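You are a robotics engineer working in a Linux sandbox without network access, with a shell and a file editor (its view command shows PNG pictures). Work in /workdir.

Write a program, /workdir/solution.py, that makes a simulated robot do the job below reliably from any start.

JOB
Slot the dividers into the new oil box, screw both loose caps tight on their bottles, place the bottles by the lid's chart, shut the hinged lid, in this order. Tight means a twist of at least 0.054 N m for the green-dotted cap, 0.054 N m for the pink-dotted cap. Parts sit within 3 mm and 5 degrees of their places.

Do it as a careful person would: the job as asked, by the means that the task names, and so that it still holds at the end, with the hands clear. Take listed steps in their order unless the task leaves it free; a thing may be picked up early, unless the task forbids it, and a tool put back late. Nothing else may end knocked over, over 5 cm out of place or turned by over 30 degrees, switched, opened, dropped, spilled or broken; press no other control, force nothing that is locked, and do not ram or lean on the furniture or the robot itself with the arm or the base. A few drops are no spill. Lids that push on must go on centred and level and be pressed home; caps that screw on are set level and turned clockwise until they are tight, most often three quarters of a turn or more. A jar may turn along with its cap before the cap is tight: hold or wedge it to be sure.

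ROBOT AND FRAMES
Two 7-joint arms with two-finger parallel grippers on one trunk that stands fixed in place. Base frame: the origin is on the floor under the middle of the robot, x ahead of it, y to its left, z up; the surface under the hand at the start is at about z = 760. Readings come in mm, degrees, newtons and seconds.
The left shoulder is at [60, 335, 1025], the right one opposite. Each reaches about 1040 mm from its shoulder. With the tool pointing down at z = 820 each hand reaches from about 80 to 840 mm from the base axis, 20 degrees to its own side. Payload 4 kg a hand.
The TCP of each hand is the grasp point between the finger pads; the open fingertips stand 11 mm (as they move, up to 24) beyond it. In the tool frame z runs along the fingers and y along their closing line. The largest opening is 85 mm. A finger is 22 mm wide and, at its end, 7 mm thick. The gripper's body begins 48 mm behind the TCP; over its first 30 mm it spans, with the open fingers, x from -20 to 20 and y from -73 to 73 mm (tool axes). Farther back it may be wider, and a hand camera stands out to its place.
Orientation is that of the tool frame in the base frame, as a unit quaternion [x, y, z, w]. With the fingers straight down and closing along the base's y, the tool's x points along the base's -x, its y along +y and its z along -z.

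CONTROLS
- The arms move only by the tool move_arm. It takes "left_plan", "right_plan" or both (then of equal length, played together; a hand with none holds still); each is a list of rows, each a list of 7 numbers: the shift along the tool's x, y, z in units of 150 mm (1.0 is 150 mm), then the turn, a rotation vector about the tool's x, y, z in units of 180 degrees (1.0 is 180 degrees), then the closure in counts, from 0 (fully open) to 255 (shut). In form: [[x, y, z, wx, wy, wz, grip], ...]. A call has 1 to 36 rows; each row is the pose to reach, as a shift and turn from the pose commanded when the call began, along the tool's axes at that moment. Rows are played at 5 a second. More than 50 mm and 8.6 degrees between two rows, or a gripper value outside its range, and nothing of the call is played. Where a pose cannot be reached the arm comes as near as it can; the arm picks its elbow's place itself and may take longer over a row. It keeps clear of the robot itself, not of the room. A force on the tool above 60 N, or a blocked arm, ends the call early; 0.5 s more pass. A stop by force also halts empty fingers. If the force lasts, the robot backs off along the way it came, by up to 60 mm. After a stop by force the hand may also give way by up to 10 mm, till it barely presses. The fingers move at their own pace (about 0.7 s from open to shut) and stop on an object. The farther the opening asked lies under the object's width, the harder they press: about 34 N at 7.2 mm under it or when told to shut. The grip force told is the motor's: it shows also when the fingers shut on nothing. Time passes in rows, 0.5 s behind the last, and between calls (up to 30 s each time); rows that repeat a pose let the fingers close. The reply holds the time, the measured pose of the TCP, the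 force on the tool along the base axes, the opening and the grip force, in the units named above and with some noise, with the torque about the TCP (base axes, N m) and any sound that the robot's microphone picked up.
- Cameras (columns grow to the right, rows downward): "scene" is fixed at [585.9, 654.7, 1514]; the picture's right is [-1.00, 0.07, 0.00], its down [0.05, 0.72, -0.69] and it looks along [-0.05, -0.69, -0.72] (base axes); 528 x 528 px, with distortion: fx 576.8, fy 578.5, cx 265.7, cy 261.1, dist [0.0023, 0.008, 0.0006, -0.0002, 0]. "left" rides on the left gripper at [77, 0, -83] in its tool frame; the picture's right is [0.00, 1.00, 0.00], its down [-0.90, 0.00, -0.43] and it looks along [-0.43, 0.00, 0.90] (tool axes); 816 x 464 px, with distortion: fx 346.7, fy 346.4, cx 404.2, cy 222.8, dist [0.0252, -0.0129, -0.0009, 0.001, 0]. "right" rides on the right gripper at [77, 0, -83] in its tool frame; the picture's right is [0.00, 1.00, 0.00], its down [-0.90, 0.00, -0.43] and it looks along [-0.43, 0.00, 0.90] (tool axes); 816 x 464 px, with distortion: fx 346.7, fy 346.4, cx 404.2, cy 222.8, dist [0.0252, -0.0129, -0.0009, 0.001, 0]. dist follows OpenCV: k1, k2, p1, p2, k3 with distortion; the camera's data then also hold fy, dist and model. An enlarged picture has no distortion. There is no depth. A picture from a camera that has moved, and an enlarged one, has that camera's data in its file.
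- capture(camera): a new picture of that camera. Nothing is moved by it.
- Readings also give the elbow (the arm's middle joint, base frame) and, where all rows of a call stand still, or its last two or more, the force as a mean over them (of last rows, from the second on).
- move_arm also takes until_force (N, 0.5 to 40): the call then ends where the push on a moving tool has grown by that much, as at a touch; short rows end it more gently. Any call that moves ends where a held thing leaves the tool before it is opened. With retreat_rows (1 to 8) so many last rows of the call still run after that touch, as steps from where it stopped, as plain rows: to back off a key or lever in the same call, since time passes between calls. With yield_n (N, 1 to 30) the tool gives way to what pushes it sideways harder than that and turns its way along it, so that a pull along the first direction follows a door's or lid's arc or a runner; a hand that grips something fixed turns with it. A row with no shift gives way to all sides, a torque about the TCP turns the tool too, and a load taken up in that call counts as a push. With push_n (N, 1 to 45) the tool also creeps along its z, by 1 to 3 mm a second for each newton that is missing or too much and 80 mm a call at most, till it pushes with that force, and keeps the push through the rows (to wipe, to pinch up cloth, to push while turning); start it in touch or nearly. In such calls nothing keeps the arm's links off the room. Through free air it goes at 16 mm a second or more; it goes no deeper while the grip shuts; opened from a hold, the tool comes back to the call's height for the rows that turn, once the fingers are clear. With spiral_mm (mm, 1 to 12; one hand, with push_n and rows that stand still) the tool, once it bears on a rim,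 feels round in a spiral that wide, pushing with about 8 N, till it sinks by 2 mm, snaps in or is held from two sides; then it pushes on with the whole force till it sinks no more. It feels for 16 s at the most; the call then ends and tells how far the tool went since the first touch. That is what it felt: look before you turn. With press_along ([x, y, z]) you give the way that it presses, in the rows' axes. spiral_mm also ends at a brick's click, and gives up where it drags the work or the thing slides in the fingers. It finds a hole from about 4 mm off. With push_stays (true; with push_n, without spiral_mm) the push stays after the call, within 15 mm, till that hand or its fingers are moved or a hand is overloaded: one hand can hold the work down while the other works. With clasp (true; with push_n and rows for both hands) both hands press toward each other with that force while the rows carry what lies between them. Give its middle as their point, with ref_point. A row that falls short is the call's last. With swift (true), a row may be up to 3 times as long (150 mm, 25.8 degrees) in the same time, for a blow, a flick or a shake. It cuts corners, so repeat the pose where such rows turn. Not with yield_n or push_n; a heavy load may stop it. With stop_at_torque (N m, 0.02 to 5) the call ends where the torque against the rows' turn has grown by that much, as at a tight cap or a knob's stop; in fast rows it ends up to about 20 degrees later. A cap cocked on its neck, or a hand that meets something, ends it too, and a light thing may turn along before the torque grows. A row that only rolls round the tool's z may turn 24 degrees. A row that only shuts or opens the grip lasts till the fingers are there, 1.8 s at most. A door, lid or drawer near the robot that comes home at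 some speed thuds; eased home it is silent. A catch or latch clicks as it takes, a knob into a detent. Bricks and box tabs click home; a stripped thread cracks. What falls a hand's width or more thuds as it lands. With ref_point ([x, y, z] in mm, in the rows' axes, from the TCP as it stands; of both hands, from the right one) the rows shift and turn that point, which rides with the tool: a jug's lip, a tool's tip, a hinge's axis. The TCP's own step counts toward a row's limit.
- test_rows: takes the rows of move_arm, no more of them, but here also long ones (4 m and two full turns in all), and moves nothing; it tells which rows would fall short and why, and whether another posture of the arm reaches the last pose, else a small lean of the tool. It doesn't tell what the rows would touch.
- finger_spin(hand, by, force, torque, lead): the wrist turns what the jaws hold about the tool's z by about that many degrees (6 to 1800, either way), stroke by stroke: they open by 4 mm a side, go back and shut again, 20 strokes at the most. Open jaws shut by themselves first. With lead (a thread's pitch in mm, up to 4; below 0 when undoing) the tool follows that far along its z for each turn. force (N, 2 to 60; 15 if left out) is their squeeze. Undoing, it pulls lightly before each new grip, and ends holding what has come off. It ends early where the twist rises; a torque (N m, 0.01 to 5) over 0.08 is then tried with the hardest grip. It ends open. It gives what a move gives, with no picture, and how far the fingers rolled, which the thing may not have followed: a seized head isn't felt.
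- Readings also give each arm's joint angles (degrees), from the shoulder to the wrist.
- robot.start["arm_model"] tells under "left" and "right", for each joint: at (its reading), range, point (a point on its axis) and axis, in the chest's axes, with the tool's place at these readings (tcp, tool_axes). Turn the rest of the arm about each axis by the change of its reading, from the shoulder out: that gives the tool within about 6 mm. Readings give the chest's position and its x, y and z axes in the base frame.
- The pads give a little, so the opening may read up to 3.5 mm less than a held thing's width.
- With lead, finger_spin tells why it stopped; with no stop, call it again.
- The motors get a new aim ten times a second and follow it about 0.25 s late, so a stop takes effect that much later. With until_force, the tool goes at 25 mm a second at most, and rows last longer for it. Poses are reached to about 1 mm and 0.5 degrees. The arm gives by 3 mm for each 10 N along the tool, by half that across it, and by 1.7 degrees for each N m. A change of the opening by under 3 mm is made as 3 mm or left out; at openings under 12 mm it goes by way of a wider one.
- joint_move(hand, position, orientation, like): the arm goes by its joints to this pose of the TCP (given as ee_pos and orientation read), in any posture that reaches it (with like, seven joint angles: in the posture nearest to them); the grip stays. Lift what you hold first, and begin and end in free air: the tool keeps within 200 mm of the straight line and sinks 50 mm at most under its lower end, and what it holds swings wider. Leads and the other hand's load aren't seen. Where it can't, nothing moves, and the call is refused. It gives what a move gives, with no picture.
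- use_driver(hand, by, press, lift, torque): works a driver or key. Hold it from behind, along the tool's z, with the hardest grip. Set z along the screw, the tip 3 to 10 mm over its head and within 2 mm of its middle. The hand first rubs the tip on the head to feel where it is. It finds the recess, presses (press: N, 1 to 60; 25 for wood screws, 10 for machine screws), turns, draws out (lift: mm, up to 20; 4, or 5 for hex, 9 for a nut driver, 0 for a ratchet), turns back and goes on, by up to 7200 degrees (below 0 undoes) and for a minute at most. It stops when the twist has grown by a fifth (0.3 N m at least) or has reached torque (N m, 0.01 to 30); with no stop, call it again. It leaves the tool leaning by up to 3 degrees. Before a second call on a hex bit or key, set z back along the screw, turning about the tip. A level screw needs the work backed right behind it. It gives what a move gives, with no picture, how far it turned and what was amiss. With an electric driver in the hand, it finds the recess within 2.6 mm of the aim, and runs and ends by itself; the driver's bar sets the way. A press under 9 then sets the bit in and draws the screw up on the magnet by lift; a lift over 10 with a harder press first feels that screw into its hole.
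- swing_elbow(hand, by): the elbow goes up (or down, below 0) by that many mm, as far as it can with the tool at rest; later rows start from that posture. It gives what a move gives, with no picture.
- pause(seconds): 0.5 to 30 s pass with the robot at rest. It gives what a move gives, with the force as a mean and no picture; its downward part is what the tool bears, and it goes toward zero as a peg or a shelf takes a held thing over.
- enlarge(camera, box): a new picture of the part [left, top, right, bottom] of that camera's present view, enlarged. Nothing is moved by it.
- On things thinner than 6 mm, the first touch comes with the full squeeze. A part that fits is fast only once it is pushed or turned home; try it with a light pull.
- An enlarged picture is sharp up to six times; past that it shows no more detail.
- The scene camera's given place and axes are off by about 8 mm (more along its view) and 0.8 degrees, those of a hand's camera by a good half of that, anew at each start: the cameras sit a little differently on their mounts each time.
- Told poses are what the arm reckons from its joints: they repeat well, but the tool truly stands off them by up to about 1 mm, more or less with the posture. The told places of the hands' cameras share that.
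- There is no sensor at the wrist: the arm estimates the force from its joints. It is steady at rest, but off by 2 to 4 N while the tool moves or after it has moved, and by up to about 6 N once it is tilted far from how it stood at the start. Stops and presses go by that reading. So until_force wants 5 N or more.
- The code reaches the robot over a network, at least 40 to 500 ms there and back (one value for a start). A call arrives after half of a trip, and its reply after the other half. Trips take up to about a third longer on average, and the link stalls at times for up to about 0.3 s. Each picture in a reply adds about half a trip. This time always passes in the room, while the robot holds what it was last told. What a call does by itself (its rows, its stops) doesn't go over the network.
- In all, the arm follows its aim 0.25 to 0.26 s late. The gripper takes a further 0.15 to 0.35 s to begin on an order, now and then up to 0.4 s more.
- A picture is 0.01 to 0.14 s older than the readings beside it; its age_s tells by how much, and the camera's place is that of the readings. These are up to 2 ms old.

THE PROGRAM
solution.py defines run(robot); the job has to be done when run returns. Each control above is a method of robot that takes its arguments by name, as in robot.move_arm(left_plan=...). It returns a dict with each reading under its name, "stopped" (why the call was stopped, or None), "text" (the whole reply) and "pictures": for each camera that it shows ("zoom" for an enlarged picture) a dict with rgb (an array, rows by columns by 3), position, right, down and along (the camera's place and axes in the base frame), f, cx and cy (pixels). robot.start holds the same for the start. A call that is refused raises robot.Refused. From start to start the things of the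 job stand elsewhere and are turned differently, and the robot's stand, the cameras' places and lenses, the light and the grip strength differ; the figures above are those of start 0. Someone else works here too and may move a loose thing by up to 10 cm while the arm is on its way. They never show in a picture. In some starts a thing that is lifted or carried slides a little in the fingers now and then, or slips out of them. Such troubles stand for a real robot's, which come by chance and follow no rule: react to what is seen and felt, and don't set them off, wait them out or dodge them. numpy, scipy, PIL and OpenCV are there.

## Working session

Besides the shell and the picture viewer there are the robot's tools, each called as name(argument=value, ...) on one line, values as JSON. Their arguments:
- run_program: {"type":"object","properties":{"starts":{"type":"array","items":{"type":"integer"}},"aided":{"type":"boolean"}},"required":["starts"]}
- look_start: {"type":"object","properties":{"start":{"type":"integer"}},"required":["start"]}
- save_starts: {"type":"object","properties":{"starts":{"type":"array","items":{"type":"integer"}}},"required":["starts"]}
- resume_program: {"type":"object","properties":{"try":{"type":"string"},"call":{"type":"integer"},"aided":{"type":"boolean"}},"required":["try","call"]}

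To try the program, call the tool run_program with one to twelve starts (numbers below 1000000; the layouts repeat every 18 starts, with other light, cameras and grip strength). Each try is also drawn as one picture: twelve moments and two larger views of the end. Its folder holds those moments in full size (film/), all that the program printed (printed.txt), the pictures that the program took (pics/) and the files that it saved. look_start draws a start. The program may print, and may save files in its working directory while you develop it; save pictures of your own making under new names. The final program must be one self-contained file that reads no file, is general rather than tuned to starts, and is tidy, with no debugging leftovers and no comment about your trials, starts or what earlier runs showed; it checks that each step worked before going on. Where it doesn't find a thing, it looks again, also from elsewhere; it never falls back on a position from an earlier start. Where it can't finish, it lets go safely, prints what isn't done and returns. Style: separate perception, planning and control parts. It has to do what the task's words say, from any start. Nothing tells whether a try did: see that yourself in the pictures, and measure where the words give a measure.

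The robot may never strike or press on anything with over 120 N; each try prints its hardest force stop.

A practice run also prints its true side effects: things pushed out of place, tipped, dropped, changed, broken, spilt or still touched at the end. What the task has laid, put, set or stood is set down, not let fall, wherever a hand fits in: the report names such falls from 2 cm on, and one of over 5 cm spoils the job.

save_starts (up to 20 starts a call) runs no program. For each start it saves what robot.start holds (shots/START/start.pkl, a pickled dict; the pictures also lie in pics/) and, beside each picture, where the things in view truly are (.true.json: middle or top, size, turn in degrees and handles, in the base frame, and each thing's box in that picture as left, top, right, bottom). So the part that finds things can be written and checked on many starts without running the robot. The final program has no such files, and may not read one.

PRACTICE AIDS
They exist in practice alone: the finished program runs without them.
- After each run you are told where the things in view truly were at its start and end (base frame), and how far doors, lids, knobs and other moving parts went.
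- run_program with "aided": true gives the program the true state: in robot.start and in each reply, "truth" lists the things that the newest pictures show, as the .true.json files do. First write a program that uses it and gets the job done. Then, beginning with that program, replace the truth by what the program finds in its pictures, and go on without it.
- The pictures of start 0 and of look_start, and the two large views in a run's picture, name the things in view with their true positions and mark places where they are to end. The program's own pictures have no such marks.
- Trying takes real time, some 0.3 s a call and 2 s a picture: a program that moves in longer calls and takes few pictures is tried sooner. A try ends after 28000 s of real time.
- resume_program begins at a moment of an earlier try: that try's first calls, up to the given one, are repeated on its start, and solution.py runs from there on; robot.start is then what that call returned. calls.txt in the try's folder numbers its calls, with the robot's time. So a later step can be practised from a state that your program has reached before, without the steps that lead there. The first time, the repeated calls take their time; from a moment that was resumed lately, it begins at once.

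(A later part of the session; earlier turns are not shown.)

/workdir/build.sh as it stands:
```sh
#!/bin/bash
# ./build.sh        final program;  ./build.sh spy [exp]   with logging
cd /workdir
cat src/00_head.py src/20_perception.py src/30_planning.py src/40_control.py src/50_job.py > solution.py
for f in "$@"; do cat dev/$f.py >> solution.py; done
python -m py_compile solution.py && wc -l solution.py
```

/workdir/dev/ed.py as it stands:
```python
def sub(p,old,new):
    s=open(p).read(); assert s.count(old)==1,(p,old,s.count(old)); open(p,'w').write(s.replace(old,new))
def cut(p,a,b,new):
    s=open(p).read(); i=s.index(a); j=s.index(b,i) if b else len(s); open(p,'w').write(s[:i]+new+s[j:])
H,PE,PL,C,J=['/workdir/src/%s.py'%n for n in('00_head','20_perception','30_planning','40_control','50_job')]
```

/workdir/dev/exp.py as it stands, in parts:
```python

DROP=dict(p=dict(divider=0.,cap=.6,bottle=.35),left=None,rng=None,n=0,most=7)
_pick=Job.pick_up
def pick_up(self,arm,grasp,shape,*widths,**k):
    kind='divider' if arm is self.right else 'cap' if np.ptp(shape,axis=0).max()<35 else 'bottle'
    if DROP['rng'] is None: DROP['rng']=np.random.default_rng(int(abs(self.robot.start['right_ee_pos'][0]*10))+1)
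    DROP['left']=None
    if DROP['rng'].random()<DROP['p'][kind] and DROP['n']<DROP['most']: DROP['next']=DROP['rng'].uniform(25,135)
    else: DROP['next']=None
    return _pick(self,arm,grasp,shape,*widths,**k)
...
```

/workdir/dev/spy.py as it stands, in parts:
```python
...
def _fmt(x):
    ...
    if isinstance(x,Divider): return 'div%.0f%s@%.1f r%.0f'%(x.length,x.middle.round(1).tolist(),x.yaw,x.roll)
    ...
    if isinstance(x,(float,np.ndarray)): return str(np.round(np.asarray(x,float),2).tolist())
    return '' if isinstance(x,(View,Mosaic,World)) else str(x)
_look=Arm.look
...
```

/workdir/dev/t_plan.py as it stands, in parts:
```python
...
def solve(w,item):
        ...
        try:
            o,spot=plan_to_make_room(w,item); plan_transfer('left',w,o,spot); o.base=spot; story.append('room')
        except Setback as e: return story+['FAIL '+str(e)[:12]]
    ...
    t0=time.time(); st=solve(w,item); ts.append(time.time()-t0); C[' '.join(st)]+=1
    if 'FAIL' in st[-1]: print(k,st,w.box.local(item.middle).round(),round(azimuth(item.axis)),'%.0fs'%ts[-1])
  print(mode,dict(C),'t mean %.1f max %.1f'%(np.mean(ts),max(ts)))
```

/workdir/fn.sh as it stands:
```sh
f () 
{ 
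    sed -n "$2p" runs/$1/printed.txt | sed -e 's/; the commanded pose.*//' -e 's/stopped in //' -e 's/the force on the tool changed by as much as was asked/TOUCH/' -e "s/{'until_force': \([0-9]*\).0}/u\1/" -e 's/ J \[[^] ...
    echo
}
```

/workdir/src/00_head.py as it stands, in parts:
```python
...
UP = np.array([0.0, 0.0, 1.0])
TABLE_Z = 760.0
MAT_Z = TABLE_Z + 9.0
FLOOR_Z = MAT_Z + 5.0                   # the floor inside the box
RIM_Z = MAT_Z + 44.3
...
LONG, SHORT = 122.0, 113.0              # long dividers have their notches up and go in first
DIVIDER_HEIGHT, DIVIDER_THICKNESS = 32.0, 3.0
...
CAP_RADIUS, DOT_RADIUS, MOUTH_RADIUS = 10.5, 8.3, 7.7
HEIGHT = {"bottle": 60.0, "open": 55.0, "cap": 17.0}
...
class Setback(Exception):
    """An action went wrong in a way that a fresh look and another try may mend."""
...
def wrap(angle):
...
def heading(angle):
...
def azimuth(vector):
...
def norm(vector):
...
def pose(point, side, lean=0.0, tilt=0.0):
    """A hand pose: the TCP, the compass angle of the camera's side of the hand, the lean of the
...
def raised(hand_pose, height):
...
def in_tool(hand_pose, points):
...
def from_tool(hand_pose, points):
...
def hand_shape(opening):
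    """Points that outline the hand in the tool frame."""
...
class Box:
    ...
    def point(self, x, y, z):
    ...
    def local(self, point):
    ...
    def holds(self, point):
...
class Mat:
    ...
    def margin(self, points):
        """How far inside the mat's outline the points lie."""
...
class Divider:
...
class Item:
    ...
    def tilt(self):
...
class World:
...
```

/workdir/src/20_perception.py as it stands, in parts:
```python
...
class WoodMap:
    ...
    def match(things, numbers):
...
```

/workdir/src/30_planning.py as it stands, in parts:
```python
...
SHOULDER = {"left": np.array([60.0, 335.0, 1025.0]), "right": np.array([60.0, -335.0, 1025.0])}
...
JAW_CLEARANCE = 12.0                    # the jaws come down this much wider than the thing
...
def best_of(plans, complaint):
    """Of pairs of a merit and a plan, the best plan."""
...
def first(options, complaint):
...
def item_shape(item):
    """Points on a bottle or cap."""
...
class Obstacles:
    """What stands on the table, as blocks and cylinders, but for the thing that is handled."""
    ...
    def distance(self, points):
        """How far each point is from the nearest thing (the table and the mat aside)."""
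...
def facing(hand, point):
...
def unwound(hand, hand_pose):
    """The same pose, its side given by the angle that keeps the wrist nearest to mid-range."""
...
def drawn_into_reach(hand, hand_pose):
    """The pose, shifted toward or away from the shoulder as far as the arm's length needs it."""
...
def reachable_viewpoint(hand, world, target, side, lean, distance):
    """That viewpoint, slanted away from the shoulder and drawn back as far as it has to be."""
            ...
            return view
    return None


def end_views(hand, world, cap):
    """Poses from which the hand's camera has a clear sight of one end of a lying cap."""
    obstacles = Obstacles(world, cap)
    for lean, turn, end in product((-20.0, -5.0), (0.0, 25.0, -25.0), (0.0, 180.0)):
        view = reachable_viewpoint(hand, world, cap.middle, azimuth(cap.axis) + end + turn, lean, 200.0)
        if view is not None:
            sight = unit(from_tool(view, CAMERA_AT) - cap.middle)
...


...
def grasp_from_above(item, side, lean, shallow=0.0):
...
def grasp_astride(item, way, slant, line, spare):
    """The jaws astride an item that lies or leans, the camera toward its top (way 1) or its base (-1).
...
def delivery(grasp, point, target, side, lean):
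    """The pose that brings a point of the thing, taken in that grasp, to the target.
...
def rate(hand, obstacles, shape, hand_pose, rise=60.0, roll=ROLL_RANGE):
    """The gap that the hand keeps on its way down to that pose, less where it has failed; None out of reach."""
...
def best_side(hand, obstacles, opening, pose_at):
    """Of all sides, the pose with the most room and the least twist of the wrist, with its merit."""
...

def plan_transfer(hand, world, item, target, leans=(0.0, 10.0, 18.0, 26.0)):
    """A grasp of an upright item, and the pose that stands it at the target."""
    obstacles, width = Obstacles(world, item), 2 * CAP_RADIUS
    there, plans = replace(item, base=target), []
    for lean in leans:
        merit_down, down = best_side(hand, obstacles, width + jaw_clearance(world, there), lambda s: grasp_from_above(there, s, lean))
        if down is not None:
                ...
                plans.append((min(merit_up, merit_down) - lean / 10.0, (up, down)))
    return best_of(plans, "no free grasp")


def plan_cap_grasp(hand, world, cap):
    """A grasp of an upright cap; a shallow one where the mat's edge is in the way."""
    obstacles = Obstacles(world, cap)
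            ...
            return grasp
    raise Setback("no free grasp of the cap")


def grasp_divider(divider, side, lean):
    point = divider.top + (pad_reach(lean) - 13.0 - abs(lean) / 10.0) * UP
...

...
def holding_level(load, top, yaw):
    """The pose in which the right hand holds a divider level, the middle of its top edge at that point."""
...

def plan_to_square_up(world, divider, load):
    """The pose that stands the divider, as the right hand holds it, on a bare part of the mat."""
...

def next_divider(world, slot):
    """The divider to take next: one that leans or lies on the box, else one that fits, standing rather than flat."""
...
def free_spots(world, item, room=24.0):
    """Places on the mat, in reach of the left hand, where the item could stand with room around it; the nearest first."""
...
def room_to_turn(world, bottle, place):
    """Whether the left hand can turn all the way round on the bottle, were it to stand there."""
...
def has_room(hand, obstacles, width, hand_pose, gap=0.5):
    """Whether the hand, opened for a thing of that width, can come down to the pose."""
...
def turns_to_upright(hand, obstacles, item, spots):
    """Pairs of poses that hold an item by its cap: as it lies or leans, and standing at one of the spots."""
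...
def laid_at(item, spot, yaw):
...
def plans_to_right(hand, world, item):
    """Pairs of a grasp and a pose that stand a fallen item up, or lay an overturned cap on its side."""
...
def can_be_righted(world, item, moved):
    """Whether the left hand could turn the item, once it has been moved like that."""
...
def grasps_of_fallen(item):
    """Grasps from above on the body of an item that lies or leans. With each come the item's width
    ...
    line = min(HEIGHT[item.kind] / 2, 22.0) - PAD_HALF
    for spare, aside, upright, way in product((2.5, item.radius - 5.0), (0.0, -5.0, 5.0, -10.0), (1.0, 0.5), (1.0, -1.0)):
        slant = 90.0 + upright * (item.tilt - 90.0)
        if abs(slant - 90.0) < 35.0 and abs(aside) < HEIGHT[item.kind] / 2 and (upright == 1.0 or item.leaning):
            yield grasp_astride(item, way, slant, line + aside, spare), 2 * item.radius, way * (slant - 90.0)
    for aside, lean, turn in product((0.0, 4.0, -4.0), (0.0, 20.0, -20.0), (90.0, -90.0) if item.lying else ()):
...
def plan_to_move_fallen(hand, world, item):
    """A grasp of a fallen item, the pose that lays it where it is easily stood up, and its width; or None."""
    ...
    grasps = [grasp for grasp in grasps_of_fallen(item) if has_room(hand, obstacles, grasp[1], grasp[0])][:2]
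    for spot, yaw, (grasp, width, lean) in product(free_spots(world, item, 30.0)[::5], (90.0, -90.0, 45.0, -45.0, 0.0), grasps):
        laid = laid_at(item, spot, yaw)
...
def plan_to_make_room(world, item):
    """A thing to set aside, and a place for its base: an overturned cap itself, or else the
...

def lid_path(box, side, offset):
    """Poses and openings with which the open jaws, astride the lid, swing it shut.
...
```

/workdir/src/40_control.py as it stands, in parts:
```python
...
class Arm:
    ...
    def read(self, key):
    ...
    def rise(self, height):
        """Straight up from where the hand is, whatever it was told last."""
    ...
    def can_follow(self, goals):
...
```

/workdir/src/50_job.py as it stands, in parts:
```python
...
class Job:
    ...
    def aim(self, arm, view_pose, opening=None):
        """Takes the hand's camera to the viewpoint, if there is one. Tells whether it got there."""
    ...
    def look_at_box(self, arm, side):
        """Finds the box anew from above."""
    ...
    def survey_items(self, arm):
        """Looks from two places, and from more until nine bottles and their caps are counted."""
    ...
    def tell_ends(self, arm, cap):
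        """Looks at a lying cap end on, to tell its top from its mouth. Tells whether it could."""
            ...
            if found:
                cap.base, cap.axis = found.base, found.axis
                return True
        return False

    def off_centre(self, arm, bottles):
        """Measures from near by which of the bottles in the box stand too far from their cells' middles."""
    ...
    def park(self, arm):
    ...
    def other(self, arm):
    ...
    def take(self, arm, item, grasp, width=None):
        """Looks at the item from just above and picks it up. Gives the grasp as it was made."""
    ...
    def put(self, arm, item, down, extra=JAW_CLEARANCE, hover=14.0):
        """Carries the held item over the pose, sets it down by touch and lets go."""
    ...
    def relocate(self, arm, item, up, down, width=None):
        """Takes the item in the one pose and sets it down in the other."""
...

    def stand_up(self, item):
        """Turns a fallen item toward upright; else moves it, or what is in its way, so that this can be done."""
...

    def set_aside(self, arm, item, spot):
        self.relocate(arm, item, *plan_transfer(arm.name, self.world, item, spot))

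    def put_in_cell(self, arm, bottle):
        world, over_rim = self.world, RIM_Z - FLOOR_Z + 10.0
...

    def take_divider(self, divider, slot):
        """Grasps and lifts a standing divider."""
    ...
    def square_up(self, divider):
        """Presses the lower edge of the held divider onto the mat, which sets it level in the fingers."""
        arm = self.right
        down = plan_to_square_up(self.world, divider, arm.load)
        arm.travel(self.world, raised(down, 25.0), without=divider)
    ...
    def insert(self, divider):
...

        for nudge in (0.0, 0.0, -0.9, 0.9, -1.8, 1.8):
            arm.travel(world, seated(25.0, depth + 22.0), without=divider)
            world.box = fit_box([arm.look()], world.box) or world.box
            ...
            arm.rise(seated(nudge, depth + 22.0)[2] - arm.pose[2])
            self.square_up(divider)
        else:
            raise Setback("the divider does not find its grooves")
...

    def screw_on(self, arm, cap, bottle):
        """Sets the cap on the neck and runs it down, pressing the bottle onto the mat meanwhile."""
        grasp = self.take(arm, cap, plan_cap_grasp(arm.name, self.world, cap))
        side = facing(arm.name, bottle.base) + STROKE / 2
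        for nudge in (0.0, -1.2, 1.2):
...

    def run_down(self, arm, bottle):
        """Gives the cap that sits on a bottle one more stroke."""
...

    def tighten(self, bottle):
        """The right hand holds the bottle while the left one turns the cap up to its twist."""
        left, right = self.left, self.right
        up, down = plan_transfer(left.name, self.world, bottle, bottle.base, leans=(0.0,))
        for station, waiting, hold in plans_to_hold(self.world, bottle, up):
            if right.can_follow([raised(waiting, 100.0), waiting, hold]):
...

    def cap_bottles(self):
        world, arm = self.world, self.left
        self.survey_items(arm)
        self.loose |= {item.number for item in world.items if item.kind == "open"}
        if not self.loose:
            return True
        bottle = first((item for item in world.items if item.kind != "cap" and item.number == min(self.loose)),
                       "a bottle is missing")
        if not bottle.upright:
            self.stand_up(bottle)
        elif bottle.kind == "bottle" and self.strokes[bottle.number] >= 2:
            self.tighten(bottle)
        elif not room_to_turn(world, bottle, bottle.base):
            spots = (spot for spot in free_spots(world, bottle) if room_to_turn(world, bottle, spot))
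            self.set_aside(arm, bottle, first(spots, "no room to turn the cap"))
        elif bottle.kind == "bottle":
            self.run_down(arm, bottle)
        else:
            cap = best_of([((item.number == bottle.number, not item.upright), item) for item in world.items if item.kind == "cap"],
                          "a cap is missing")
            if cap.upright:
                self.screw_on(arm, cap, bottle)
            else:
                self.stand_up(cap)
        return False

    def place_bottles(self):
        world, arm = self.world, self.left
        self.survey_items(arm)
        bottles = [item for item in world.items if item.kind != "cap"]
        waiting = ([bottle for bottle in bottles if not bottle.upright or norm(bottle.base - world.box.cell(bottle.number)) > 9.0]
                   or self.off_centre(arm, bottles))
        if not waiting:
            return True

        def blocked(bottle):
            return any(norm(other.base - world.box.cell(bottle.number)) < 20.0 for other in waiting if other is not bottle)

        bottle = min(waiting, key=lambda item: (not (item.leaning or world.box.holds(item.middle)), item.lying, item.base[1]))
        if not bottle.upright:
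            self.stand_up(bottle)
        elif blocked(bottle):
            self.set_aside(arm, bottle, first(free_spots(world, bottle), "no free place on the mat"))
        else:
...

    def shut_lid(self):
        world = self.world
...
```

```bash
cd /workdir/dev; cat > wl.py <<'EOF'
from P import *
import re,ast
def item_of(k,n,b,rest):
    b=np.array(ast.literal_eval(b)); m=re.match(r' ax(-?\d+)(?: tilt(\d+))?',rest); ax=-UP if rest.startswith(' INV') else UP
    if m: t=np.radians(float(m[2] or 90)); ax=heading(float(m[1])) if not m[2] else np.sin(t)*heading(float(m[1]))+np.cos(t)*UP
    return Item(k,b,ax,None,None if n=='None' else int(n))
def items_in(l): return [item_of(*m) for m in re.findall(r'(bottle|cap|open)#(\w+)(\[[^\]]*\])( ax-?\d+(?: tilt\d+)?| INV|)',l)]
def world_at(run,line):
    L=open(f'/workdir/runs/{run}/printed.txt').read().split('\n')[:line]; w=World(seated=4)
    for l in L:
        m=re.search(r'=> (?:locate|fit)_box box(\[.*?\])@(\S+)',l)
        if m: w.box=Box(np.array(ast.literal_eval(m[1])),float(m[2]))
        m=re.search(r'find_mat mat(\[.*?\])(\[.*?\])@(\S+)',l)
        if m: w.mat=Mat(np.array(ast.literal_eval(m[1])),np.array(ast.literal_eval(m[2])),float(m[3]))
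        if l.startswith('=> name_items'): w.items=items_in(l)
        if l.startswith('=> find_stray_bottle'): w.items+=items_in(l)
        if l.startswith('=> tell_ends [True'):
            n=items_in(l)[0]; o=min(w.items,key=lambda i:norm(i.middle-n.middle)); o.base,o.axis=n.base,n.axis
    w.holders=[Divider(w.box.point(x,-195,785.),90.,LONG).holder for x in (70,20,-30,-80)]
    return w
EOF
python - <<'EOF'
from wl import *
w=world_at('029_start404',351); it=[i for i in w.items if i.lying][0]; print(w.mat,it.base,w.mat.margin(it.base))
ob=Obstacles(w,it)
for g,wd,l in grasps_of_fallen(it):
    if has_room('left',ob,wd,g): print(g,wd)
print(len(free_spots(w,it,30.)),free_spots(w,it,30.)[::5][:,:2].round().tolist())
# feasibility without obstacles
w.items=[]; 
for d in (380,440,500,560,620,670):
    row=''
    for a in range(-180,180,10):
        p=SHOULDER['left']+d*heading(-30); p[2]=MAT_Z; w2=World(Box(np.array([2000.,0]),0.),Mat(p[:2],np.array([900.,900]),0.))
        c=laid_at(it,p,a-30); pl=list(islice(turns_to_upright('left',Obstacles(w2),c,[p]),40))
        row+='.' if not pl else '+' if pl[0][1][4]>0 else '-'
    print(d,row)
EOF
```

```text
Mat(centre=array([574.8,  29.8]), half=array([276.5, 131.5]), yaw=90.0) [441.7 195.6 770.5] -1.5999999999999943
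22 [[471.0, 196.0], [485.0, 237.0], [471.0, 279.0], [471.0, -25.0], [485.0, -67.0]]
380 .....+++++++++++++++++++++++++++....
440 ....+++++++++++++++++++++++++++++...
500 ....+++++++++++++++++++++++++++++...
560 ...--++++++++++.......++++++++++--..
620 ...--+++++++.............+++++++--..
670 ...--+++++.................+++++--..
```

```bash
cd /workdir; grep -n "^== relo\|^== stand\|^== put_in\|find_stray\|^## \|Setback\|TRUE patch\|TRUE clove" runs/029_start383/printed.txt | awk -F: '$1>1090 && $1<2100' | sed -e 's/\.0\b//g' | cut -c1-150; cd dev; python - <<'EOF'
from wl import *
for ln in (1200,1260,1330):
    w=world_at('029_start383',ln); print(ln,[(i.number,w.box.local(i.middle).round().tolist(),round(i.tilt)) for i in w.items])
EOF
```

```text
1093:== put_in_cell left bottle#1[567.4, 301.5, 769]
1131:== stand_up bottle#6[684.6, 122.7, 781.5] ax-158
1133:== relocate left bottle#8[679.7, 66.3, 774] [676.95, 61.46, 844.22, 60, 18, 0] [532.38, 73.58, 839.22, -30, 18, 0]
1143:      TRUE patchouli oil bottle [679, 67, 813] -51 1
1145:      TRUE patchouli oil bottle [650, 70, 814] -87 75
1147:## drop 93 [('patchouli', [9, 40, 45], 75)]
1148:Setback: slipped (on purpose)
1184:=> find_stray_bottle bottle#None[619.5, 70, 807.6] ax-0 tilt76 4.7s
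1185:== stand_up bottle#8[619.5, 70, 807.6] ax-0 tilt76
1187:== relocate left bottle#4[640.3, 29.8, 774] [640.3, 29.76, 842, -45, 0, 0] [537.2, 29.33, 837, -30, 0, 0]
1229:== put_in_cell left bottle#4[538.4, 29, 769]
1282:=> find_stray_bottle bottle#None[619.3, 69.5, 808.3] ax0 tilt77 5.2s
1283:== stand_up bottle#8[619.3, 69.5, 808.3] ax0 tilt77
1285:== relocate left bottle#4[640.4, 29.4, 774] [640.44, 29.44, 842, -45, 0, 0] [537.2, 29.33, 837, -30, 0, 0]
1335:=> find_stray_bottle bottle#None[620.1, 70.4, 806] ax-1 tilt75 5.2s
1336:== stand_up bottle#8[620.1, 70.4, 806] ax-1 tilt75
1338:== relocate left bottle#7[680.4, 29.7, 774] [674.86, 35.3, 844.39, -45, 26, 0] [705.42, 169.62, 839.39, -15, 26, 0]
1391:=> find_stray_bottle None 6.2s
1392:=> find_stray_bottle bottle#None[619.7, 69.4, 808.2] ax0 tilt77 4.9s
1401:=> find_stray_bottle None 9.9s
1402:=> find_stray_bottle bottle#None[620.3, 69.5, 807.5] ax-0 tilt76 6.7s
1411:=> find_stray_bottle None 11.5s
1412:=> find_stray_bottle bottle#None[620.3, 69.4, 807.8] ax0 tilt76 9.4s
1413:Setback: not all bottles and caps are in sight
1439:== put_in_cell left bottle#4[538.2, 29.7, 769]
1484:== put_in_cell left bottle#7[713, 167.8, 769]
1542:=> find_stray_bottle bottle#None[619.5, 69.8, 807.3] ax-0 tilt76 4.3s
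1543:== stand_up bottle#8[619.5, 69.8, 807.3] ax-0 tilt76
1545:== relocate left bottle#7[679.9, 29.7, 774] [675.05, 32.48, 844.22, -30, 18, 0] [707.67, 169.02, 839.22, -15, 18, 0]
1598:=> find_stray_bottle bottle#None[619.8, 69.6, 808.7] ax0 tilt77 4.7s
1599:== stand_up bottle#8[619.8, 69.6, 808.7] ax0 tilt77
1601:== relocate left bottle#4[641.5, 29.2, 774] [641.51, 29.2, 842, -45, 0, 0] [537.2, 29.33, 837, -30, 0, 0]
1653:=> find_stray_bottle bottle#None[619.8, 69.6, 808.9] ax0 tilt77 4.5s
1654:== stand_up bottle#8[619.8, 69.6, 808.9] ax0 tilt77
1655:== relocate left bottle#8[619.8, 69.6, 808.9] ax0 tilt77 [646.37, 69.67, 836.58, -179.86, -0, 0] [579.34, 182.97, 802.38, -135, 13.26, 0] 25
1662:      TRUE patchouli oil bottle [650, 70, 814] -87 73
1665:      TRUE patchouli oil bottle [649, 70, 823] -87 73
1670:      TRUE patchouli oil bottle [578, 182, 794] -45 86
1673:      TRUE patchouli oil bottle [579, 182, 783] -45 87
1675:      TRUE patchouli oil bottle [579, 182, 781] -45 90
1692:== put_in_cell left bottle#4[538.2, 29.2, 769]
1729:== put_in_cell left bottle#7[713.8, 167.3, 769]
1769:== stand_up bottle#6[685.1, 121, 781.5] ax-159
1771:== relocate left bottle#4[641.2, 28.9, 774] [641.21, 28.9, 842, -45, 0, 0] [537.2, 29.33, 837, -30, 0, 0]
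1805:== put_in_cell left bottle#4[538.4, 29.5, 769]
1842:== stand_up bottle#6[684.9, 121.4, 781.5] ax-159
1844:== relocate left bottle#4[640.9, 29.6, 774] [640.94, 29.64, 842, -45, 0, 0] [537.2, 29.33, 837, -30, 0, 0]
1878:== put_in_cell left bottle#4[537.1, 30.4, 769]
1915:== stand_up bottle#6[685.5, 120.3, 781.5] ax-161
1917:== relocate left bottle#4[641.4, 29.4, 774] [641.38, 29.38, 842, -45, 0, 0] [537.2, 29.33, 837, -30, 0, 0]
1951:== put_in_cell left bottle#4[538.7, 30.1, 769]
1990:== stand_up bottle#6[685.3, 121.2, 781.5] ax-159
1992:== relocate left bottle#4[641.1, 28.9, 774] [641.1, 28.88, 842, -45, 0, 0] [537.2, 29.33, 837, -30, 0, 0]
2026:== put_in_cell left bottle#4[538.9, 29.7, 769]
2063:== stand_up bottle#6[684.5, 122.6, 781.5] ax-158
2065:== relocate left bottle#4[640.6, 29.4, 774] [640.56, 29.45, 842, -45, 0, 0] [537.2, 29.33, 837, -30, 0, 0]
2099:== put_in_cell left bottle#4[538.3, 29.9, 769]
1200 [(0, [13.0, 153.0, 782.0], 90), (1, [-39.0, 0.0, 804.0], 0), (2, [-76.0, 92.0, 782.0], 90), (3, [1.0, -37.0, 804.0], 0), (4, [-0.0, 0.0, 804.0], 0), (5, [90.0, 311.0, 772.0], 90), (6, [16.0, 82.0, 782.0], 90), (7, [40.0, -0.0, 804.0], 0), (None, [8.0, 40.0, 815.0], 76)]
1260 [(0, [12.0, 154.0, 782.0], 90), (1, [-39.0, 1.0, 804.0], 0), (2, [-76.0, 93.0, 782.0], 90), (3, [1.0, -37.0, 804.0], 0), (4, [-103.0, -0.0, 799.0], 0), (5, [91.0, 311.0, 772.0], 90), (6, [16.0, 82.0, 782.0], 90), (7, [40.0, -0.0, 804.0], 0), (8, [6.0, 176.0, 799.0], 0)]
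1330 [(0, [12.0, 155.0, 782.0], 90), (1, [-39.0, 1.0, 804.0], 0), (2, [-76.0, 93.0, 782.0], 90), (3, [1.0, -37.0, 804.0], 0), (4, [-103.0, 0.0, 799.0], 0), (5, [89.0, 311.0, 772.0], 90), (6, [16.0, 82.0, 782.0], 90), (7, [40.0, 0.0, 804.0], 0)]
```

```bash
cd /workdir; . ./fn.sh; grep -n "square_up\|== insert\|end_offset\|Setback" runs/029_start404/printed.txt | head -12; f 029_start404 78,128 150 | grep -v "shot\|fit_box"; n=$(grep -n "square_up" runs/029_start413/printed.txt | cut -d: -f1); f 029_start413 $((n-16)),$((n+12)) 150| grep -v "shot\|fit_box"
```

```text
69:== insert div122[659.0, -163.9, 785.0]@90.0 r0
76:=> end_offset -1.11 0.0s
89:== square_up div122[659.0, -163.9, 785.0]@90.0 r0
112:=> end_offset -0.02 0.0s
146:== insert div122[609.1, -164.0, 785.0]@90.6 r0
153:=> end_offset -0.81 0.0s
166:== square_up div122[609.1, -164.0, 785.0]@90.6 r0
183:Setback: the thing slipped out of the fingers
219:== insert div122[578.0, -68.7, 785.0]@0.8 r0
226:=> end_offset -1.42 0.0s
260:== insert div113[558.8, -164.2, 785.0]@90.6 r0
269:=> end_offset -0.78 0.0s
      HELD r long divider [-0.7, -0.4, 26.5] tilt 0
      TRUE long divider [589.0, 49.0, 851.0] 0.0 0
  r 75 move 1  [589.0, 49.0, 865.4] -180 0 -0 F [-0.3, -0.8, -0.4] w 2.9 23 t 113.9 
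      HELD r long divider [-1.1, -1.1, 26.4] tilt 0
      TRUE long divider [590.0, 48.0, 839.0] 0.0 0
  r 76 move 8 u5 [587.9, 49.6, 854.0] -180 0 -0 F [1.5, -0.5, 0.4] w 2.9 23 t 115.8 ["row 7 (right hand): TOUCH
      HELD r long divider [-1.2, -0.7, 26.0] tilt 0
      TRUE long divider [589.0, 49.0, 828.0] 0.0 0
  r 77 move 1  [587.9, 48.9, 877.7] -180 0 -0 F [0.3, -0.7, 1.3] w 2.9 23 t 116.5 
      HELD r long divider [-1.2, -1.0, 26.7] tilt 0
      TRUE long divider [589.0, 48.0, 851.0] 0.0 0
== square_up div122[659.0, -163.9, 785.0]@90.0 r0
  r 78 move 12  [580.1, -69.0, 836.2] -179 0 0 F [0.2, -0.8, 1.0] w 2.9 23 t 119.5 
      HELD r long divider [-1.0, -1.0, 26.2] tilt 0
      TRUE long divider [581.0, -70.0, 810.0] 0.0 0
  r 79 move 7 u6 [578.4, -69.1, 811.5] -180 0 0 F [-0.7, -1.9, 0.6] w 2.9 23 t 121.7 ["row 7 (right hand): TOUCH
      HELD r long divider [-0.8, -0.9, 26.5] tilt 0
      TRUE long divider [579.0, -70.0, 785.0] 0.0 0
  r 80 move 5 {'push_n': 12.0} [578.8, -68.7, 811.4] -180 0 0 F [-3.5, -3.6, 11.5] w 2.9 23 t 123.2 
      HELD r long divider [-0.3, -1.2, 26.4] tilt 1
  r 81 move 1  [578.7, -68.9, 833.4] -180 0 0 F [-0.2, -2.4, 0.6] w 2.9 23 t 124.0 
      HELD r long divider [-0.4, -1.1, 26.4] tilt 0
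      TRUE long divider [579.0, -70.0, 807.0] 0.0 0
  r 82 move 1  [578.5, -68.8, 841.8] -180 0 0 F [0.0, -2.1, 1.7] w 2.9 23 t 124.7 
      HELD r long divider [-0.6, -1.2, 25.8] tilt 0
      TRUE long divider [579.0, -70.0, 816.0] 0.0 0
  r 83 swin 0 {'hand': 'right', 'by': 25.746418522984186} [578.6, -68.4, 841.9] -179 0 0 F [-0.2, -1.7, 1.2] w 2.9 23 t 126.2 
      HELD r long divider [-0.5, -1.6, 25.9] tilt 0
  r 84 move 12  [563.3, 49.6, 876.8] -180 -0 0 F [1.7, -1.3, 0.1] w 2.9 23 t 129.2 
      HELD r long divider [-0.7, -0.6, 25.8] tilt 0
      TRUE long divider [564.0, 49.0, 851.0] 0.0 0
=> end_offset -0.02 0.0s
  r 89 move 3  [588.7, 48.0, 878.5] -180 -0 -0 F [0.1, 0.2, 0.4] w 2.9 23 t 132.6 
      HELD r long divider [-1.3, -1.1, 26.5] tilt 0
      TRUE long divider [590.0, 47.0, 852.0] 0.0 0
  r 90 move 1  [588.1, 50.1, 865.9] -180 -0 -0 F [0.4, -1.0, 2.1] w 2.9 23 t 133.4 
      HELD r long divider [-0.8, -1.2, 25.9] tilt 0
      TRUE long divider [589.0, 49.0, 840.0] 0.0 0
  r 91 move 9 u5 [588.5, 49.0, 845.2] -180 -0 -0 F [1.0, -0.8, 0.7] w 2.9 23 t 135.7 
      HELD r long divider [-0.5, -1.1, 26.2] tilt 0
      TRUE long divider [589.0, 48.0, 819.0] 0.0 0
  r 92 move 7 u8 [587.8, 48.8, 816.2] -180 -0 -0 F [1.2, -0.9, 6.4] w 2.9 23 t 137.7 
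      HELD r long divider [-1.2, -0.9, 26.2] tilt 0
      TRUE long divider [589.0, 48.0, 790.0] 0.0 0
  r 93 move 1  [587.9, 48.7, 814.5] -180 -0 -0 F [1.0, -0.4, 2.8] w 12.0 0 t 139.0 
  r 94 move 1  [587.5, 48.2, 842.3] -180 -0 -0 F [0.8, -1.4, -0.7] w 12.0 0 t 139.8 
  r 95 move 2  [590.3, 49.8, 853.0] -180 -0 -0 F [0.2, -0.1, -0.1] w 0.0 22 t 140.7 
  r 96 move 1  [589.1, 49.5, 843.9] -180 -0 -0 F [0.4, 0.3, 1.0] w 0.0 22 t 141.5 

=> end_offset -0.36 0.0s
  r 146 move 3  [620.2, -21.0, 879.3] -90 0 0 F [-3.3, 0.1, 1.8] w 2.8 27 t 280.4 
      HELD r short divider [0.8, 0.3, 27.3] tilt 180
      TRUE short divider+ [620.0, -22.0, 852.0] -90.0 180
  r 147 move 1  [619.7, -20.0, 867.0] -90 0 0 F [-0.8, 0.3, -0.7] w 2.8 27 t 281.6 
      HELD r short divider [1.0, -0.2, 27.0] tilt 180
      TRUE short divider+ [620.0, -21.0, 840.0] -90.0 180
  r 148 move 8 u5 [619.5, -19.5, 852.0] -90 0 0 F [-1.8, 0.1, 1.5] w 2.8 26 t 284.1 ["row 8 (right hand): TOUCH
      HELD r short divider [0.4, -0.4, 27.0] tilt 180
      TRUE short divider+ [620.0, -20.0, 825.0] -90.0 180
  r 149 move 1  [620.2, -20.4, 878.6] -90 0 0 F [-2.3, 1.1, 0.5] w 2.8 27 t 285.2 
      HELD r short divider [0.4, 0.3, 27.6] tilt 180
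      TRUE short divider+ [620.0, -21.0, 851.0] -90.0 180
== square_up div113[560.3, -214.9, 785.0]@90.0 r0
  r 150 move 22  [625.7, -82.8, 878.8] 79 0 -0 F [-2.5, 2.7, 0.0] w 2.8 27 t 290.7 
      HELD r short divider [-0.2, 0.3, 30.8] tilt 180
      TRUE short divider+ [626.0, -83.0, 848.0] 80.0 180
  r 151 move 16  [629.2, -119.8, 838.1] 180 0 0 F [-2.9, -0.9, 1.2] w 2.8 27 t 294.8 
      HELD r short divider [0.0, -0.2, 31.1] tilt 180
      TRUE short divider+ [629.0, -120.0, 807.0] 180.0 180
  r 152 move 7 u6 [629.6, -119.9, 816.2] -180 0 -0 F [-1.2, 0.7, 2.6] w 2.8 27 t 297.3 ["row 7 (right hand): TOUCH
      HELD r short divider [0.4, -0.1, 31.2] tilt 180
      TRUE short divider+ [629.0, -120.0, 785.0] -180.0 180
  r 153 move 5 {'push_n': 12.0} [629.8, -119.6, 816.1] -180 0 -0 F [-4.2, -0.8, 12.7] w 2.8 26 t 299.2 
      HELD r short divider [0.6, -0.4, 31.1] tilt 179
  r 154 move 1  [629.5, -120.5, 839.9] -180 0 -0 F [-2.8, -0.1, 0.1] w 2.8 27 t 300.6 
```

```bash
cd /workdir/dev && cat > /tmp/e4.py <<'EOF'
from ed import *
sub(J,"for nudge in (0.0, 0.0, -0.9, 0.9, -1.8, 1.8):\n","for attempt, nudge in enumerate((0.0, 0.0, 0.0, -0.9, 0.9, -1.8, 1.8)):\n")
sub(J,"            self.square_up(divider)\n","            if attempt % 2:\n                self.square_up(divider)\n")
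sub(J,"plan_to_square_up(self.world, divider, arm.load)","plan_to_square_up(self.world, divider, arm.load, arm.pose[3])")
cut(PL,"def plan_to_square_up","def next_divider",'''def plan_to_square_up(world, divider, load, side):
    """The pose that stands the divider, as the right hand holds it, on a bare part of the mat."""
    obstacles, shape, plans = Obstacles(world, divider), np.vstack([hand_shape(DIVIDER_THICKNESS), load]), []
    for (x, y, turn), flip in product(((-10.0, -100.0, 0.0), (-10.0, -120.0, 0.0), (-100.0, -20.0, 90.0)), (0.0, 180.0)):
        down = holding_level(load, world.box.point(x, y, MAT_Z + DIVIDER_HEIGHT), world.box.yaw + turn + flip)
        gap = rate("right", obstacles, shape, down, roll=166.0)
        if gap is not None and gap > 3.0:
            plans.append((gap - abs(down[3] - side) / 45.0, down))
    return best_of(plans, "no free place for the divider")


''')
sub(PL,'''    for lean, turn, end in product((-20.0, -5.0), (0.0, 25.0, -25.0), (0.0, 180.0)):
        view = reachable_viewpoint(hand, world, cap.middle, azimuth(cap.axis) + end + turn, lean, 200.0)
''','''    ends = sorted(azimuth(cap.axis) + np.array([0.0, 180.0]), key=lambda end: abs(wrap(end - facing(hand, cap.middle))))
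    for lean, end, turn in product((-20.0, -5.0), ends, (0.0, 25.0, -25.0)):
        view = reachable_viewpoint(hand, world, cap.middle, end + turn, lean, 200.0)
''')
sub(PL,"(0.0, -5.0, 5.0, -10.0), (1.0, 0.5)","(0.0, -5.0, 5.0, -8.0, 8.0), (1.0, 0.5)")
sub(PL,"if abs(slant - 90.0) < 35.0 and abs(aside) < HEIGHT[item.kind] / 2 and (upright == 1.0 or item.leaning):","if abs(slant - 90.0) < 35.0 and (upright == 1.0 or item.leaning):")
cut(PL,"    for spot, yaw, (grasp, width, lean) in product(free_spots","    return None\n\n\ndef plan_to_make_room",'''    for spot, turn in product(free_spots(world, item)[::3] if grasps else (), (70.0, -70.0, 100.0, -100.0)):
        yaw = facing("left", spot) + turn
        laid = laid_at(item, spot, yaw)
        if obstacles.distance(item_shape(laid)).min() < 15.0 or (norm(laid.middle - item.middle) < 15.0 and laid.axis @ item.axis > 0.9):
            continue
        for grasp, width, lean in grasps:
            down = unwound(hand, delivery(grasp, item.middle, laid.middle, grasp[3] + yaw - azimuth(item.axis), lean))
            if (has_room(hand, obstacles, width, down, 5.0)
                    and all(can_be_righted(world, item, laid_at(item, spot, yaw + error)) for error in (-10.0, 10.0))):
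                return unwound(hand, grasp), down, width
''')
cut(J,"    def stand_up(","    def set_aside(",'''    def stand_up(self, *items):
        """Turns one of the fallen items toward upright; else moves one, or what is in its way, so that this can be done."""
        world, left = self.world, self.left
        for item in items:
            if not (item.kind == "cap" and item.lying) or self.tell_ends(left, item):
                for up, down in islice(plans_to_right(left.name, world, item), 12):
                    if left.can_follow([raised(up, 90.0), up, raised(up, 30.0), raised(down, 30.0), down]):
                        return self.relocate(left, item, up, down)
        for arm, item in product((left, self.right), items):
            plan = None if item.overturned else plan_to_move_fallen(arm.name, world, item)
            if plan is not None:
                self.park(self.other(arm))
                return self.relocate(arm, item, *plan)
        return self.set_aside(left, *plan_to_make_room(world, items[0]))

''')
sub(J,'''                cap.base, cap.axis = found.base, found.axis
                return True
''','''                cap.base, cap.axis = found.base, found.axis
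                return self.aim(arm, drawn_into_reach(arm.name, pose(cap.middle + 230.0 * UP, facing(arm.name, cap.middle))))
''')
cut(J,"        bottle = min(waiting, key=","        elif blocked(bottle)",'''        def turn(bottle):
            """First what is in or on the box, then what stands, then what lies, last what was set aside."""
            if bottle.leaning or world.box.holds(bottle.middle):
                return 0
            return 2 if bottle.lying else 3 if self.placings[bottle.number] else 1

        bottle = min(waiting, key=lambda bottle: (turn(bottle), bottle.base[1]))
        if not bottle.upright:
            self.stand_up(*(other for other in waiting if not other.upright and turn(other) == turn(bottle)))
''')
EOF
PYTHONPATH=. python /tmp/e4.py; python - <<'EOF'
from wl import *
for run,ln in (('029_start404',351),('029_start413',444),('029_start381',563),('029_start383',245),('029_start383',401),('029_start383',1770)):
    w=world_at(run,ln)
    for it in [i for i in w.items if i.lying]:
        t=time.time(); a=next(plans_to_right('left',w,it),None); p=plan_to_move_fallen('left',w,it); print(run,ln,it.kind,it.number,it.middle,a is not None,p and (p[1],p[2]),'%.1fs'%(time.time()-t))
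EOF
(timeout 280 python t_plan.py cap 2 72 &  timeout 280 python t_plan.py bottle 2 72; wait)
```

```text
029_start404 351 cap None [433.28 196.78 770.5 ] False (array([468.23, -19.19, 798.5 ,  69.85,   0.  ,   0.  ]), 21.0) 1.9s
029_start413 444 bottle 1 [563.03 297.16 772.5 ] True (array([563.28, 221.95, 795.5 ,  88.22,   0.  ,   0.  ]), 25.0) 0.8s
029_start413 444 cap None [536.14 144.19 779.5 ] False (array([ 522.95,  133.18,  795.  , -183.55,    0.  ,    0.  ]), 17.0) 1.4s
029_start381 563 cap None [424.29 116.48 779.5 ] False (array([423.35, 118.05, 795.5 ,  39.16,   0.  ,   0.  ]), 21.0) 0.8s
029_start383 245 bottle 5 [729.8 341.1 772.5] True (array([727.26, 270.18, 795.5 ,  95.13,   0.  ,   0.  ]), 25.0) 0.7s
029_start383 245 cap None [476.3  235.15 770.5 ] False (array([ 523.65,  236.68,  795.5 , -121.97,    0.  ,    0.  ]), 21.0) 0.3s
029_start383 401 bottle 5 [729.65 341.28 772.5 ] True (array([727.26, 270.18, 795.5 ,  95.13,   0.  ,   0.  ]), 25.0) 0.7s
029_start383 401 cap None [537.16 195.71 779.5 ] False (array([532.06, 185.35, 797.31, 142.15, -20.  ,   0.  ]), 17.0) 0.8s
029_start383 1770 bottle 0 [652.93 183.49 781.5 ] True (array([658.3 , 173.4 , 795.5 ,  85.61,   0.  ,   0.  ]), 25.0) 0.9s
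029_start383 1770 bottle 2 [564.99 121.92 781.5 ] True (array([523.65, 126.07, 789.55,  -4.26,   0.  ,   0.  ]), 60.0) 0.9s
029_start383 1770 bottle 5 [729.8 340.9 772.5] True (array([727.26, 270.18, 795.5 ,  95.13,   0.  ,   0.  ]), 25.0) 0.5s
029_start383 1770 bottle 6 [657.09 110.25 781.5 ] False None 0.5s
029_start383 1770 bottle 8 [578.98 180.44 781.5 ] True (array([586.73, 188.63, 795.5 ,  55.26,   0.  ,   0.  ]), 25.0) 0.6s
6 ['room', 'room', 'FAIL no way to st'] [-52.  75. 780.] -107 5s
13 ['room', 'room', 'FAIL no way to st'] [-48.  87. 780.] -128 5s
cap {'up': 26, 'movel': 34, 'room movel': 5, 'room room FAIL no way to st': 2, 'room up': 2, 'mover': 1, 'room room room movel': 1, 'room room movel': 1} t mean 2.0 max 19.7
1 ['room', 'room', 'FAIL no way to st'] [-13.  89. 782.] 146 5s
14 ['FAIL no free gras'] [-94. 196. 782.] -38 3s
bottle {'room up': 1, 'room room FAIL no way to st': 1, 'up': 14, 'movel': 31, 'room movel': 14, 'room room movel': 5, 'room room up': 1, 'FAIL no free gras': 1, 'room room room up': 1, 'room room mover': 1, 'room mover': 1, 'room room room movel': 1} t mean 2.5 max 9.4
```

```bash
cd /workdir/dev && cat > /tmp/e5.py <<'EOF'
from ed import *
cut(PL,"    for spare, aside, upright, way in product","            yield grasp_astride",'''    slants = [slant for slant in item.tilt + np.array([0.0, 20.0, -20.0]) if abs(slant - 90.0) < 35.0]
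    for spare, slant, aside, way in product((2.5, item.radius - 5.0), slants, (0.0, -5.0, 5.0, -8.0, 8.0), (1.0, -1.0)):
''')
sub(PL,"            yield grasp_astride(item, way, slant, line + aside","        yield grasp_astride(item, way, slant, line + aside")
EOF
PYTHONPATH=. python /tmp/e5.py; sed -i "s/if 'FAIL' in st\[-1\]: print(k,st/if 'FAIL' in st[-1] or len(st)>3: print(k,st/" t_plan.py; (timeout 400 python t_plan.py cap 2 72 &  timeout 400 python t_plan.py bottle 2 72; wait)
```

```text
15 ['room', 'room', 'room', 'movel'] [-18. 162. 780.] 137 21s
cap {'up': 26, 'movel': 37, 'room movel': 4, 'room room movel': 1, 'room up': 1, 'mover': 2, 'room room room movel': 1} t mean 2.2 max 21.2
1 ['room', 'room', 'FAIL no way to st'] [-13.  89. 782.] 146 7s
14 ['FAIL no free gras'] [-94. 196. 782.] -38 3s
11 ['room', 'room', 'room', 'movel'] [ 38.  89. 782.] 6 10s
bottle {'mover': 2, 'room room FAIL no way to st': 1, 'up': 14, 'movel': 37, 'room movel': 11, 'room room movel': 4, 'FAIL no free gras': 1, 'room mover': 1, 'room room room movel': 1} t mean 2.5 max 10.4
```

```bash
cd /workdir/dev && cat > /tmp/e6.py <<'EOF'
from ed import *
cut(PL,"def plan_to_make_room","def lid_path",'''def plan_to_set_aside(world, item, spots):
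    """The poses with which the left hand takes a standing item to the first of the spots that will do."""
    for spot in islice(spots, 12):
        with suppress(Setback):
            return plan_transfer("left", world, item, spot + item.overturned * HEIGHT[item.kind] * UP)
    raise Setback("no free place on the mat")


def plan_to_make_room(world, item):
    """A thing to set aside, and places for it: an overturned cap itself, or else the standing
    thing that is most in the way of the fallen item."""
    if item.overturned:
        return item, (spot for spot in free_spots(world, item, 35.0)[::3]
                      if can_be_righted(world, item, replace(item, base=spot + HEIGHT[item.kind] * UP)))
    gaps = [(norm((item_shape(item) - other.middle)[:, :2]).min(), other) for other in world.items if other.upright or other.overturned]
    other = best_of([(-gap, other) for gap, other in gaps if gap < 60.0], "no way to stand the fallen thing up")
    return other, (spot for spot in free_spots(world, other) if norm(spot - item.middle) > 110.0)


''')
cut(J,"    def set_aside(","    def put_in_cell(",'''    def set_aside(self, item, spots):
        self.relocate(self.left, item, *plan_to_set_aside(self.world, item, spots))

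''')
sub(J,"self.set_aside(left, *plan_to_make_room","self.set_aside(*plan_to_make_room")
sub(J,'''            spots = (spot for spot in free_spots(world, bottle) if room_to_turn(world, bottle, spot))
            self.set_aside(arm, bottle, first(spots, "no room to turn the cap"))''','''            self.set_aside(bottle, (spot for spot in free_spots(world, bottle) if room_to_turn(world, bottle, spot)))''')
sub(J,'self.set_aside(arm, bottle, first(free_spots(world, bottle), "no free place on the mat"))','self.set_aside(bottle, free_spots(world, bottle))')
sub('/workdir/dev/t_plan.py',"o,spot=plan_to_make_room(w,item); plan_transfer('left',w,o,spot); o.base=spot;","o,spots=plan_to_make_room(w,item); u,d=plan_to_set_aside(w,o,spots); o.base=from_tool(d,in_tool(u,o.base)); o.base[2]=MAT_Z+17*o.overturned;")
sub('/workdir/dev/spy.py',"(View,Mosaic,World)) else str(x)","(View,Mosaic,World)) else str(x)[:40]")
sub('/workdir/dev/exp_drop.py',"p=dict(divider=0.,cap=.6,bottle=.35),left=None,rng=None,n=0,most=7","p=dict(divider=0.,cap=.25,bottle=.17),left=None,rng=None,n=0,most=3")
sub('/workdir/dev/exp_drop.py',"*10))+1)","*10))+2)")
EOF
PYTHONPATH=. python /tmp/e6.py; grep -n "first(" ../src/*; cd ..; cp dev/exp_drop.py dev/exp.py; ./build.sh spy exp; cd dev; timeout 200 python t_plan.py inv 1 18
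```

```text
../src/30_planning.py:21:def first(options, complaint):
../src/50_job.py:489:        bottle = first((item for item in world.items if item.kind != "cap" and item.number == min(self.loose)),
2479 solution.py
7 ['FAIL no free plac'] [-31. 165. 778.] -180 26s
inv {'up': 14, 'room up': 3, 'FAIL no free plac': 1} t mean 3.3 max 25.6
```

```bash
cd /workdir/dev && cat > /tmp/e7.py <<'EOF'
from ed import *
sub(PL,'"""A grasp of an upright item, and the pose that stands it at the target."""','"""A grasp of a standing item and the pose that stands it at the target; or None."""')
sub(PL,'    return best_of(plans, "no free grasp")','    return max(plans, key=lambda plan: plan[0], default=(0.0, None))[1]')
sub(PL,'"""A grasp of an upright cap; a shallow one where the mat\'s edge is in the way."""','"""A grasp of an upright cap, a shallow one where the mat\'s edge is in the way; or None."""')
sub(PL,'    raise Setback("no free grasp of the cap")','    return None')
cut(PL,"def plan_to_set_aside","def lid_path",'''def plans_to_set_aside(world, item, spots):
    """A standing item, with pairs of poses in which the left hand takes it to one of the spots."""
    for spot in islice(spots, 8):
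        plan = plan_transfer("left", world, item, spot + item.overturned * HEIGHT[item.kind] * UP)
        if plan is not None:
            yield item, *plan


def plans_to_make_room(world, item):
    """Ways to set aside an overturned cap itself, or one of the standing things near the item."""
    def gap(other):
        return norm((item_shape(item) - other.middle)[:, :2]).min()

    if item.overturned:
        yield from plans_to_set_aside(world, item, (spot for spot in free_spots(world, item, 35.0)[::3] if can_be_righted(
            world, item, replace(item, base=spot + HEIGHT[item.kind] * UP))))
    for other in sorted(world.items, key=gap):
        if other is not item and (other.upright or other.overturned) and gap(other) < 60.0:
            yield from plans_to_set_aside(world, other, (spot for spot in free_spots(world, other) if norm(spot - item.middle) > 110.0))


''')
cut(J,"        return self.set_aside(*plan_to_make_room","    def take_divider(",'''        return self.set_aside(plans_to_make_room(world, items[0]))

    def set_aside(self, plans):
        self.relocate(self.left, *first(plans, "no way to make room"))

    def put_in_cell(self, arm, bottle, up, down):
        self.look_at_box(arm, down[3])
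        grasp = self.take(arm, bottle, up)
        down = delivery(grasp, bottle.base, self.world.box.cell(bottle.number), *down[3:5])
        self.put(arm, bottle, down, JAW_CLEARANCE / 2, RIM_Z - FLOOR_Z + 10.0)
        self.placings[bottle.number] += 1
        arm.rise(30.0)

''')
sub(J,'''    def screw_on(self, arm, cap, bottle):
        """Sets the cap on the neck and runs it down, pressing the bottle onto the mat meanwhile."""
        grasp = self.take(arm, cap, plan_cap_grasp(arm.name, self.world, cap))
''','''    def screw_on(self, arm, cap, bottle, up):
        """Sets the cap on the neck and runs it down, pressing the bottle onto the mat meanwhile."""
        grasp = self.take(arm, cap, up)
''')
sub(J,'''    def tighten(self, bottle):''','''    def tighten(self, bottle, up):''')
sub(J,'''        up, down = plan_transfer(left.name, self.world, bottle, bottle.base, leans=(0.0,))
''','')
cut(J,"    def cap_bottles(","    def shut_lid(",'''    def cap_bottles(self):
        world, arm = self.world, self.left
        self.survey_items(arm)
        self.loose |= {item.number for item in world.items if item.kind == "open"}
        if not self.loose:
            return True
        bottle = next(item for item in world.items if item.kind != "cap" and item.number == min(self.loose))
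        if not bottle.upright:
            self.stand_up(bottle)
        elif not room_to_turn(world, bottle, bottle.base):
            spots = (spot for spot in free_spots(world, bottle) if room_to_turn(world, bottle, spot))
            self.set_aside(plans_to_set_aside(world, bottle, spots))
        elif bottle.kind == "open":
            self.bring_cap(arm, bottle)
        elif self.strokes[bottle.number] < 2:
            self.run_down(arm, bottle)
        else:
            self.tighten(bottle, plan_upright_grasp(arm.name, world, bottle))
        return False

    def place_bottles(self):
        world, arm = self.world, self.left
        self.survey_items(arm)
        bottles = [item for item in world.items if item.kind != "cap"]
        waiting = ([bottle for bottle in bottles if not bottle.upright or norm(bottle.base - world.box.cell(bottle.number)) > 9.0]
                   or self.off_centre(arm, bottles))

        def turn(bottle):
            """First what is in or on the box, then what stands, then what lies, last what was set aside."""
            if bottle.leaning or world.box.holds(bottle.middle):
                return 0
            return 2 if bottle.lying else 3 if self.placings[bottle.number] else 1

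        for bottle in sorted(waiting, key=lambda bottle: (turn(bottle), bottle.base[1])):
            cell = world.box.cell(bottle.number)
            if not bottle.upright:
                self.stand_up(*(other for other in waiting if not other.upright and turn(other) == turn(bottle)))
            elif any(norm(other.base - cell) < 20.0 for other in waiting if other is not bottle):
                self.set_aside(plans_to_set_aside(world, bottle, free_spots(world, bottle)))
            elif plan := plan_transfer(arm.name, world, bottle, cell):
                self.put_in_cell(arm, bottle, *plan)
            else:
                continue
            return False
        if waiting:
            raise Setback("no free grasp of a bottle")
        return True

''')
sub(J,'''    def run_down(self, arm, bottle):''','''    def bring_cap(self, arm, bottle):
        """Screws the bottle's cap on, or first sees to it that the cap stands upright and free."""
        cap = max((item for item in self.world.items if item.kind == "cap"),
                  key=lambda item: (item.number == bottle.number, not item.upright))
        if not cap.upright:
            self.stand_up(cap)
        elif (up := plan_upright_grasp(arm.name, self.world, cap)) is None:
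            self.set_aside(plans_to_make_room(self.world, cap))
        else:
            self.screw_on(arm, cap, bottle, up)

    def run_down(self, arm, bottle):''')
cut(PL,"def plan_cap_grasp","def grasp_divider",'''def plan_upright_grasp(hand, world, item):
    """A grasp from straight above, a shallow one where the mat's edge is in the way; or None."""
    obstacles = Obstacles(world, item)
    for shallow in (0.0, MAT_Z - TABLE_Z - 1.0):
        _, grasp = best_side(hand, obstacles, 2 * CAP_RADIUS + JAW_CLEARANCE, lambda side: grasp_from_above(item, side, 0.0, shallow))
        if grasp is not None:
            return grasp
    return None


''')
sub(PL,"def plan_transfer(hand, world, item, target, leans=(0.0, 10.0, 18.0, 26.0)):","def plan_transfer(hand, world, item, target):")
sub(PL,"    for lean in leans:\n        merit_down","    for lean in (0.0, 10.0, 18.0, 26.0):\n        merit_down")
sub('/workdir/dev/t_plan.py',"o,spots=plan_to_make_room(w,item); u,d=plan_to_set_aside(w,o,spots);","o,u,d=first(plans_to_make_room(w,item),'noroom');")
EOF
PYTHONPATH=. python /tmp/e7.py; cd ..; python --version; ./build.sh spy exp; cd dev; (timeout 300 python t_plan.py inv 1 18 & timeout 300 python t_plan.py bottle 2 36; wait)
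```

```text
Python 3.13.15
2485 solution.py
inv {'up': 14, 'room up': 3, 'room room up': 1} t mean 4.5 max 44.0
1 ['room', 'room', 'FAIL noroom'] [-13.  89. 782.] 146 6s
bottle {'mover': 1, 'room room FAIL noroom': 1, 'up': 6, 'movel': 18, 'room movel': 6, 'room room movel': 3, 'room up': 1} t mean 2.9 max 14.1
```

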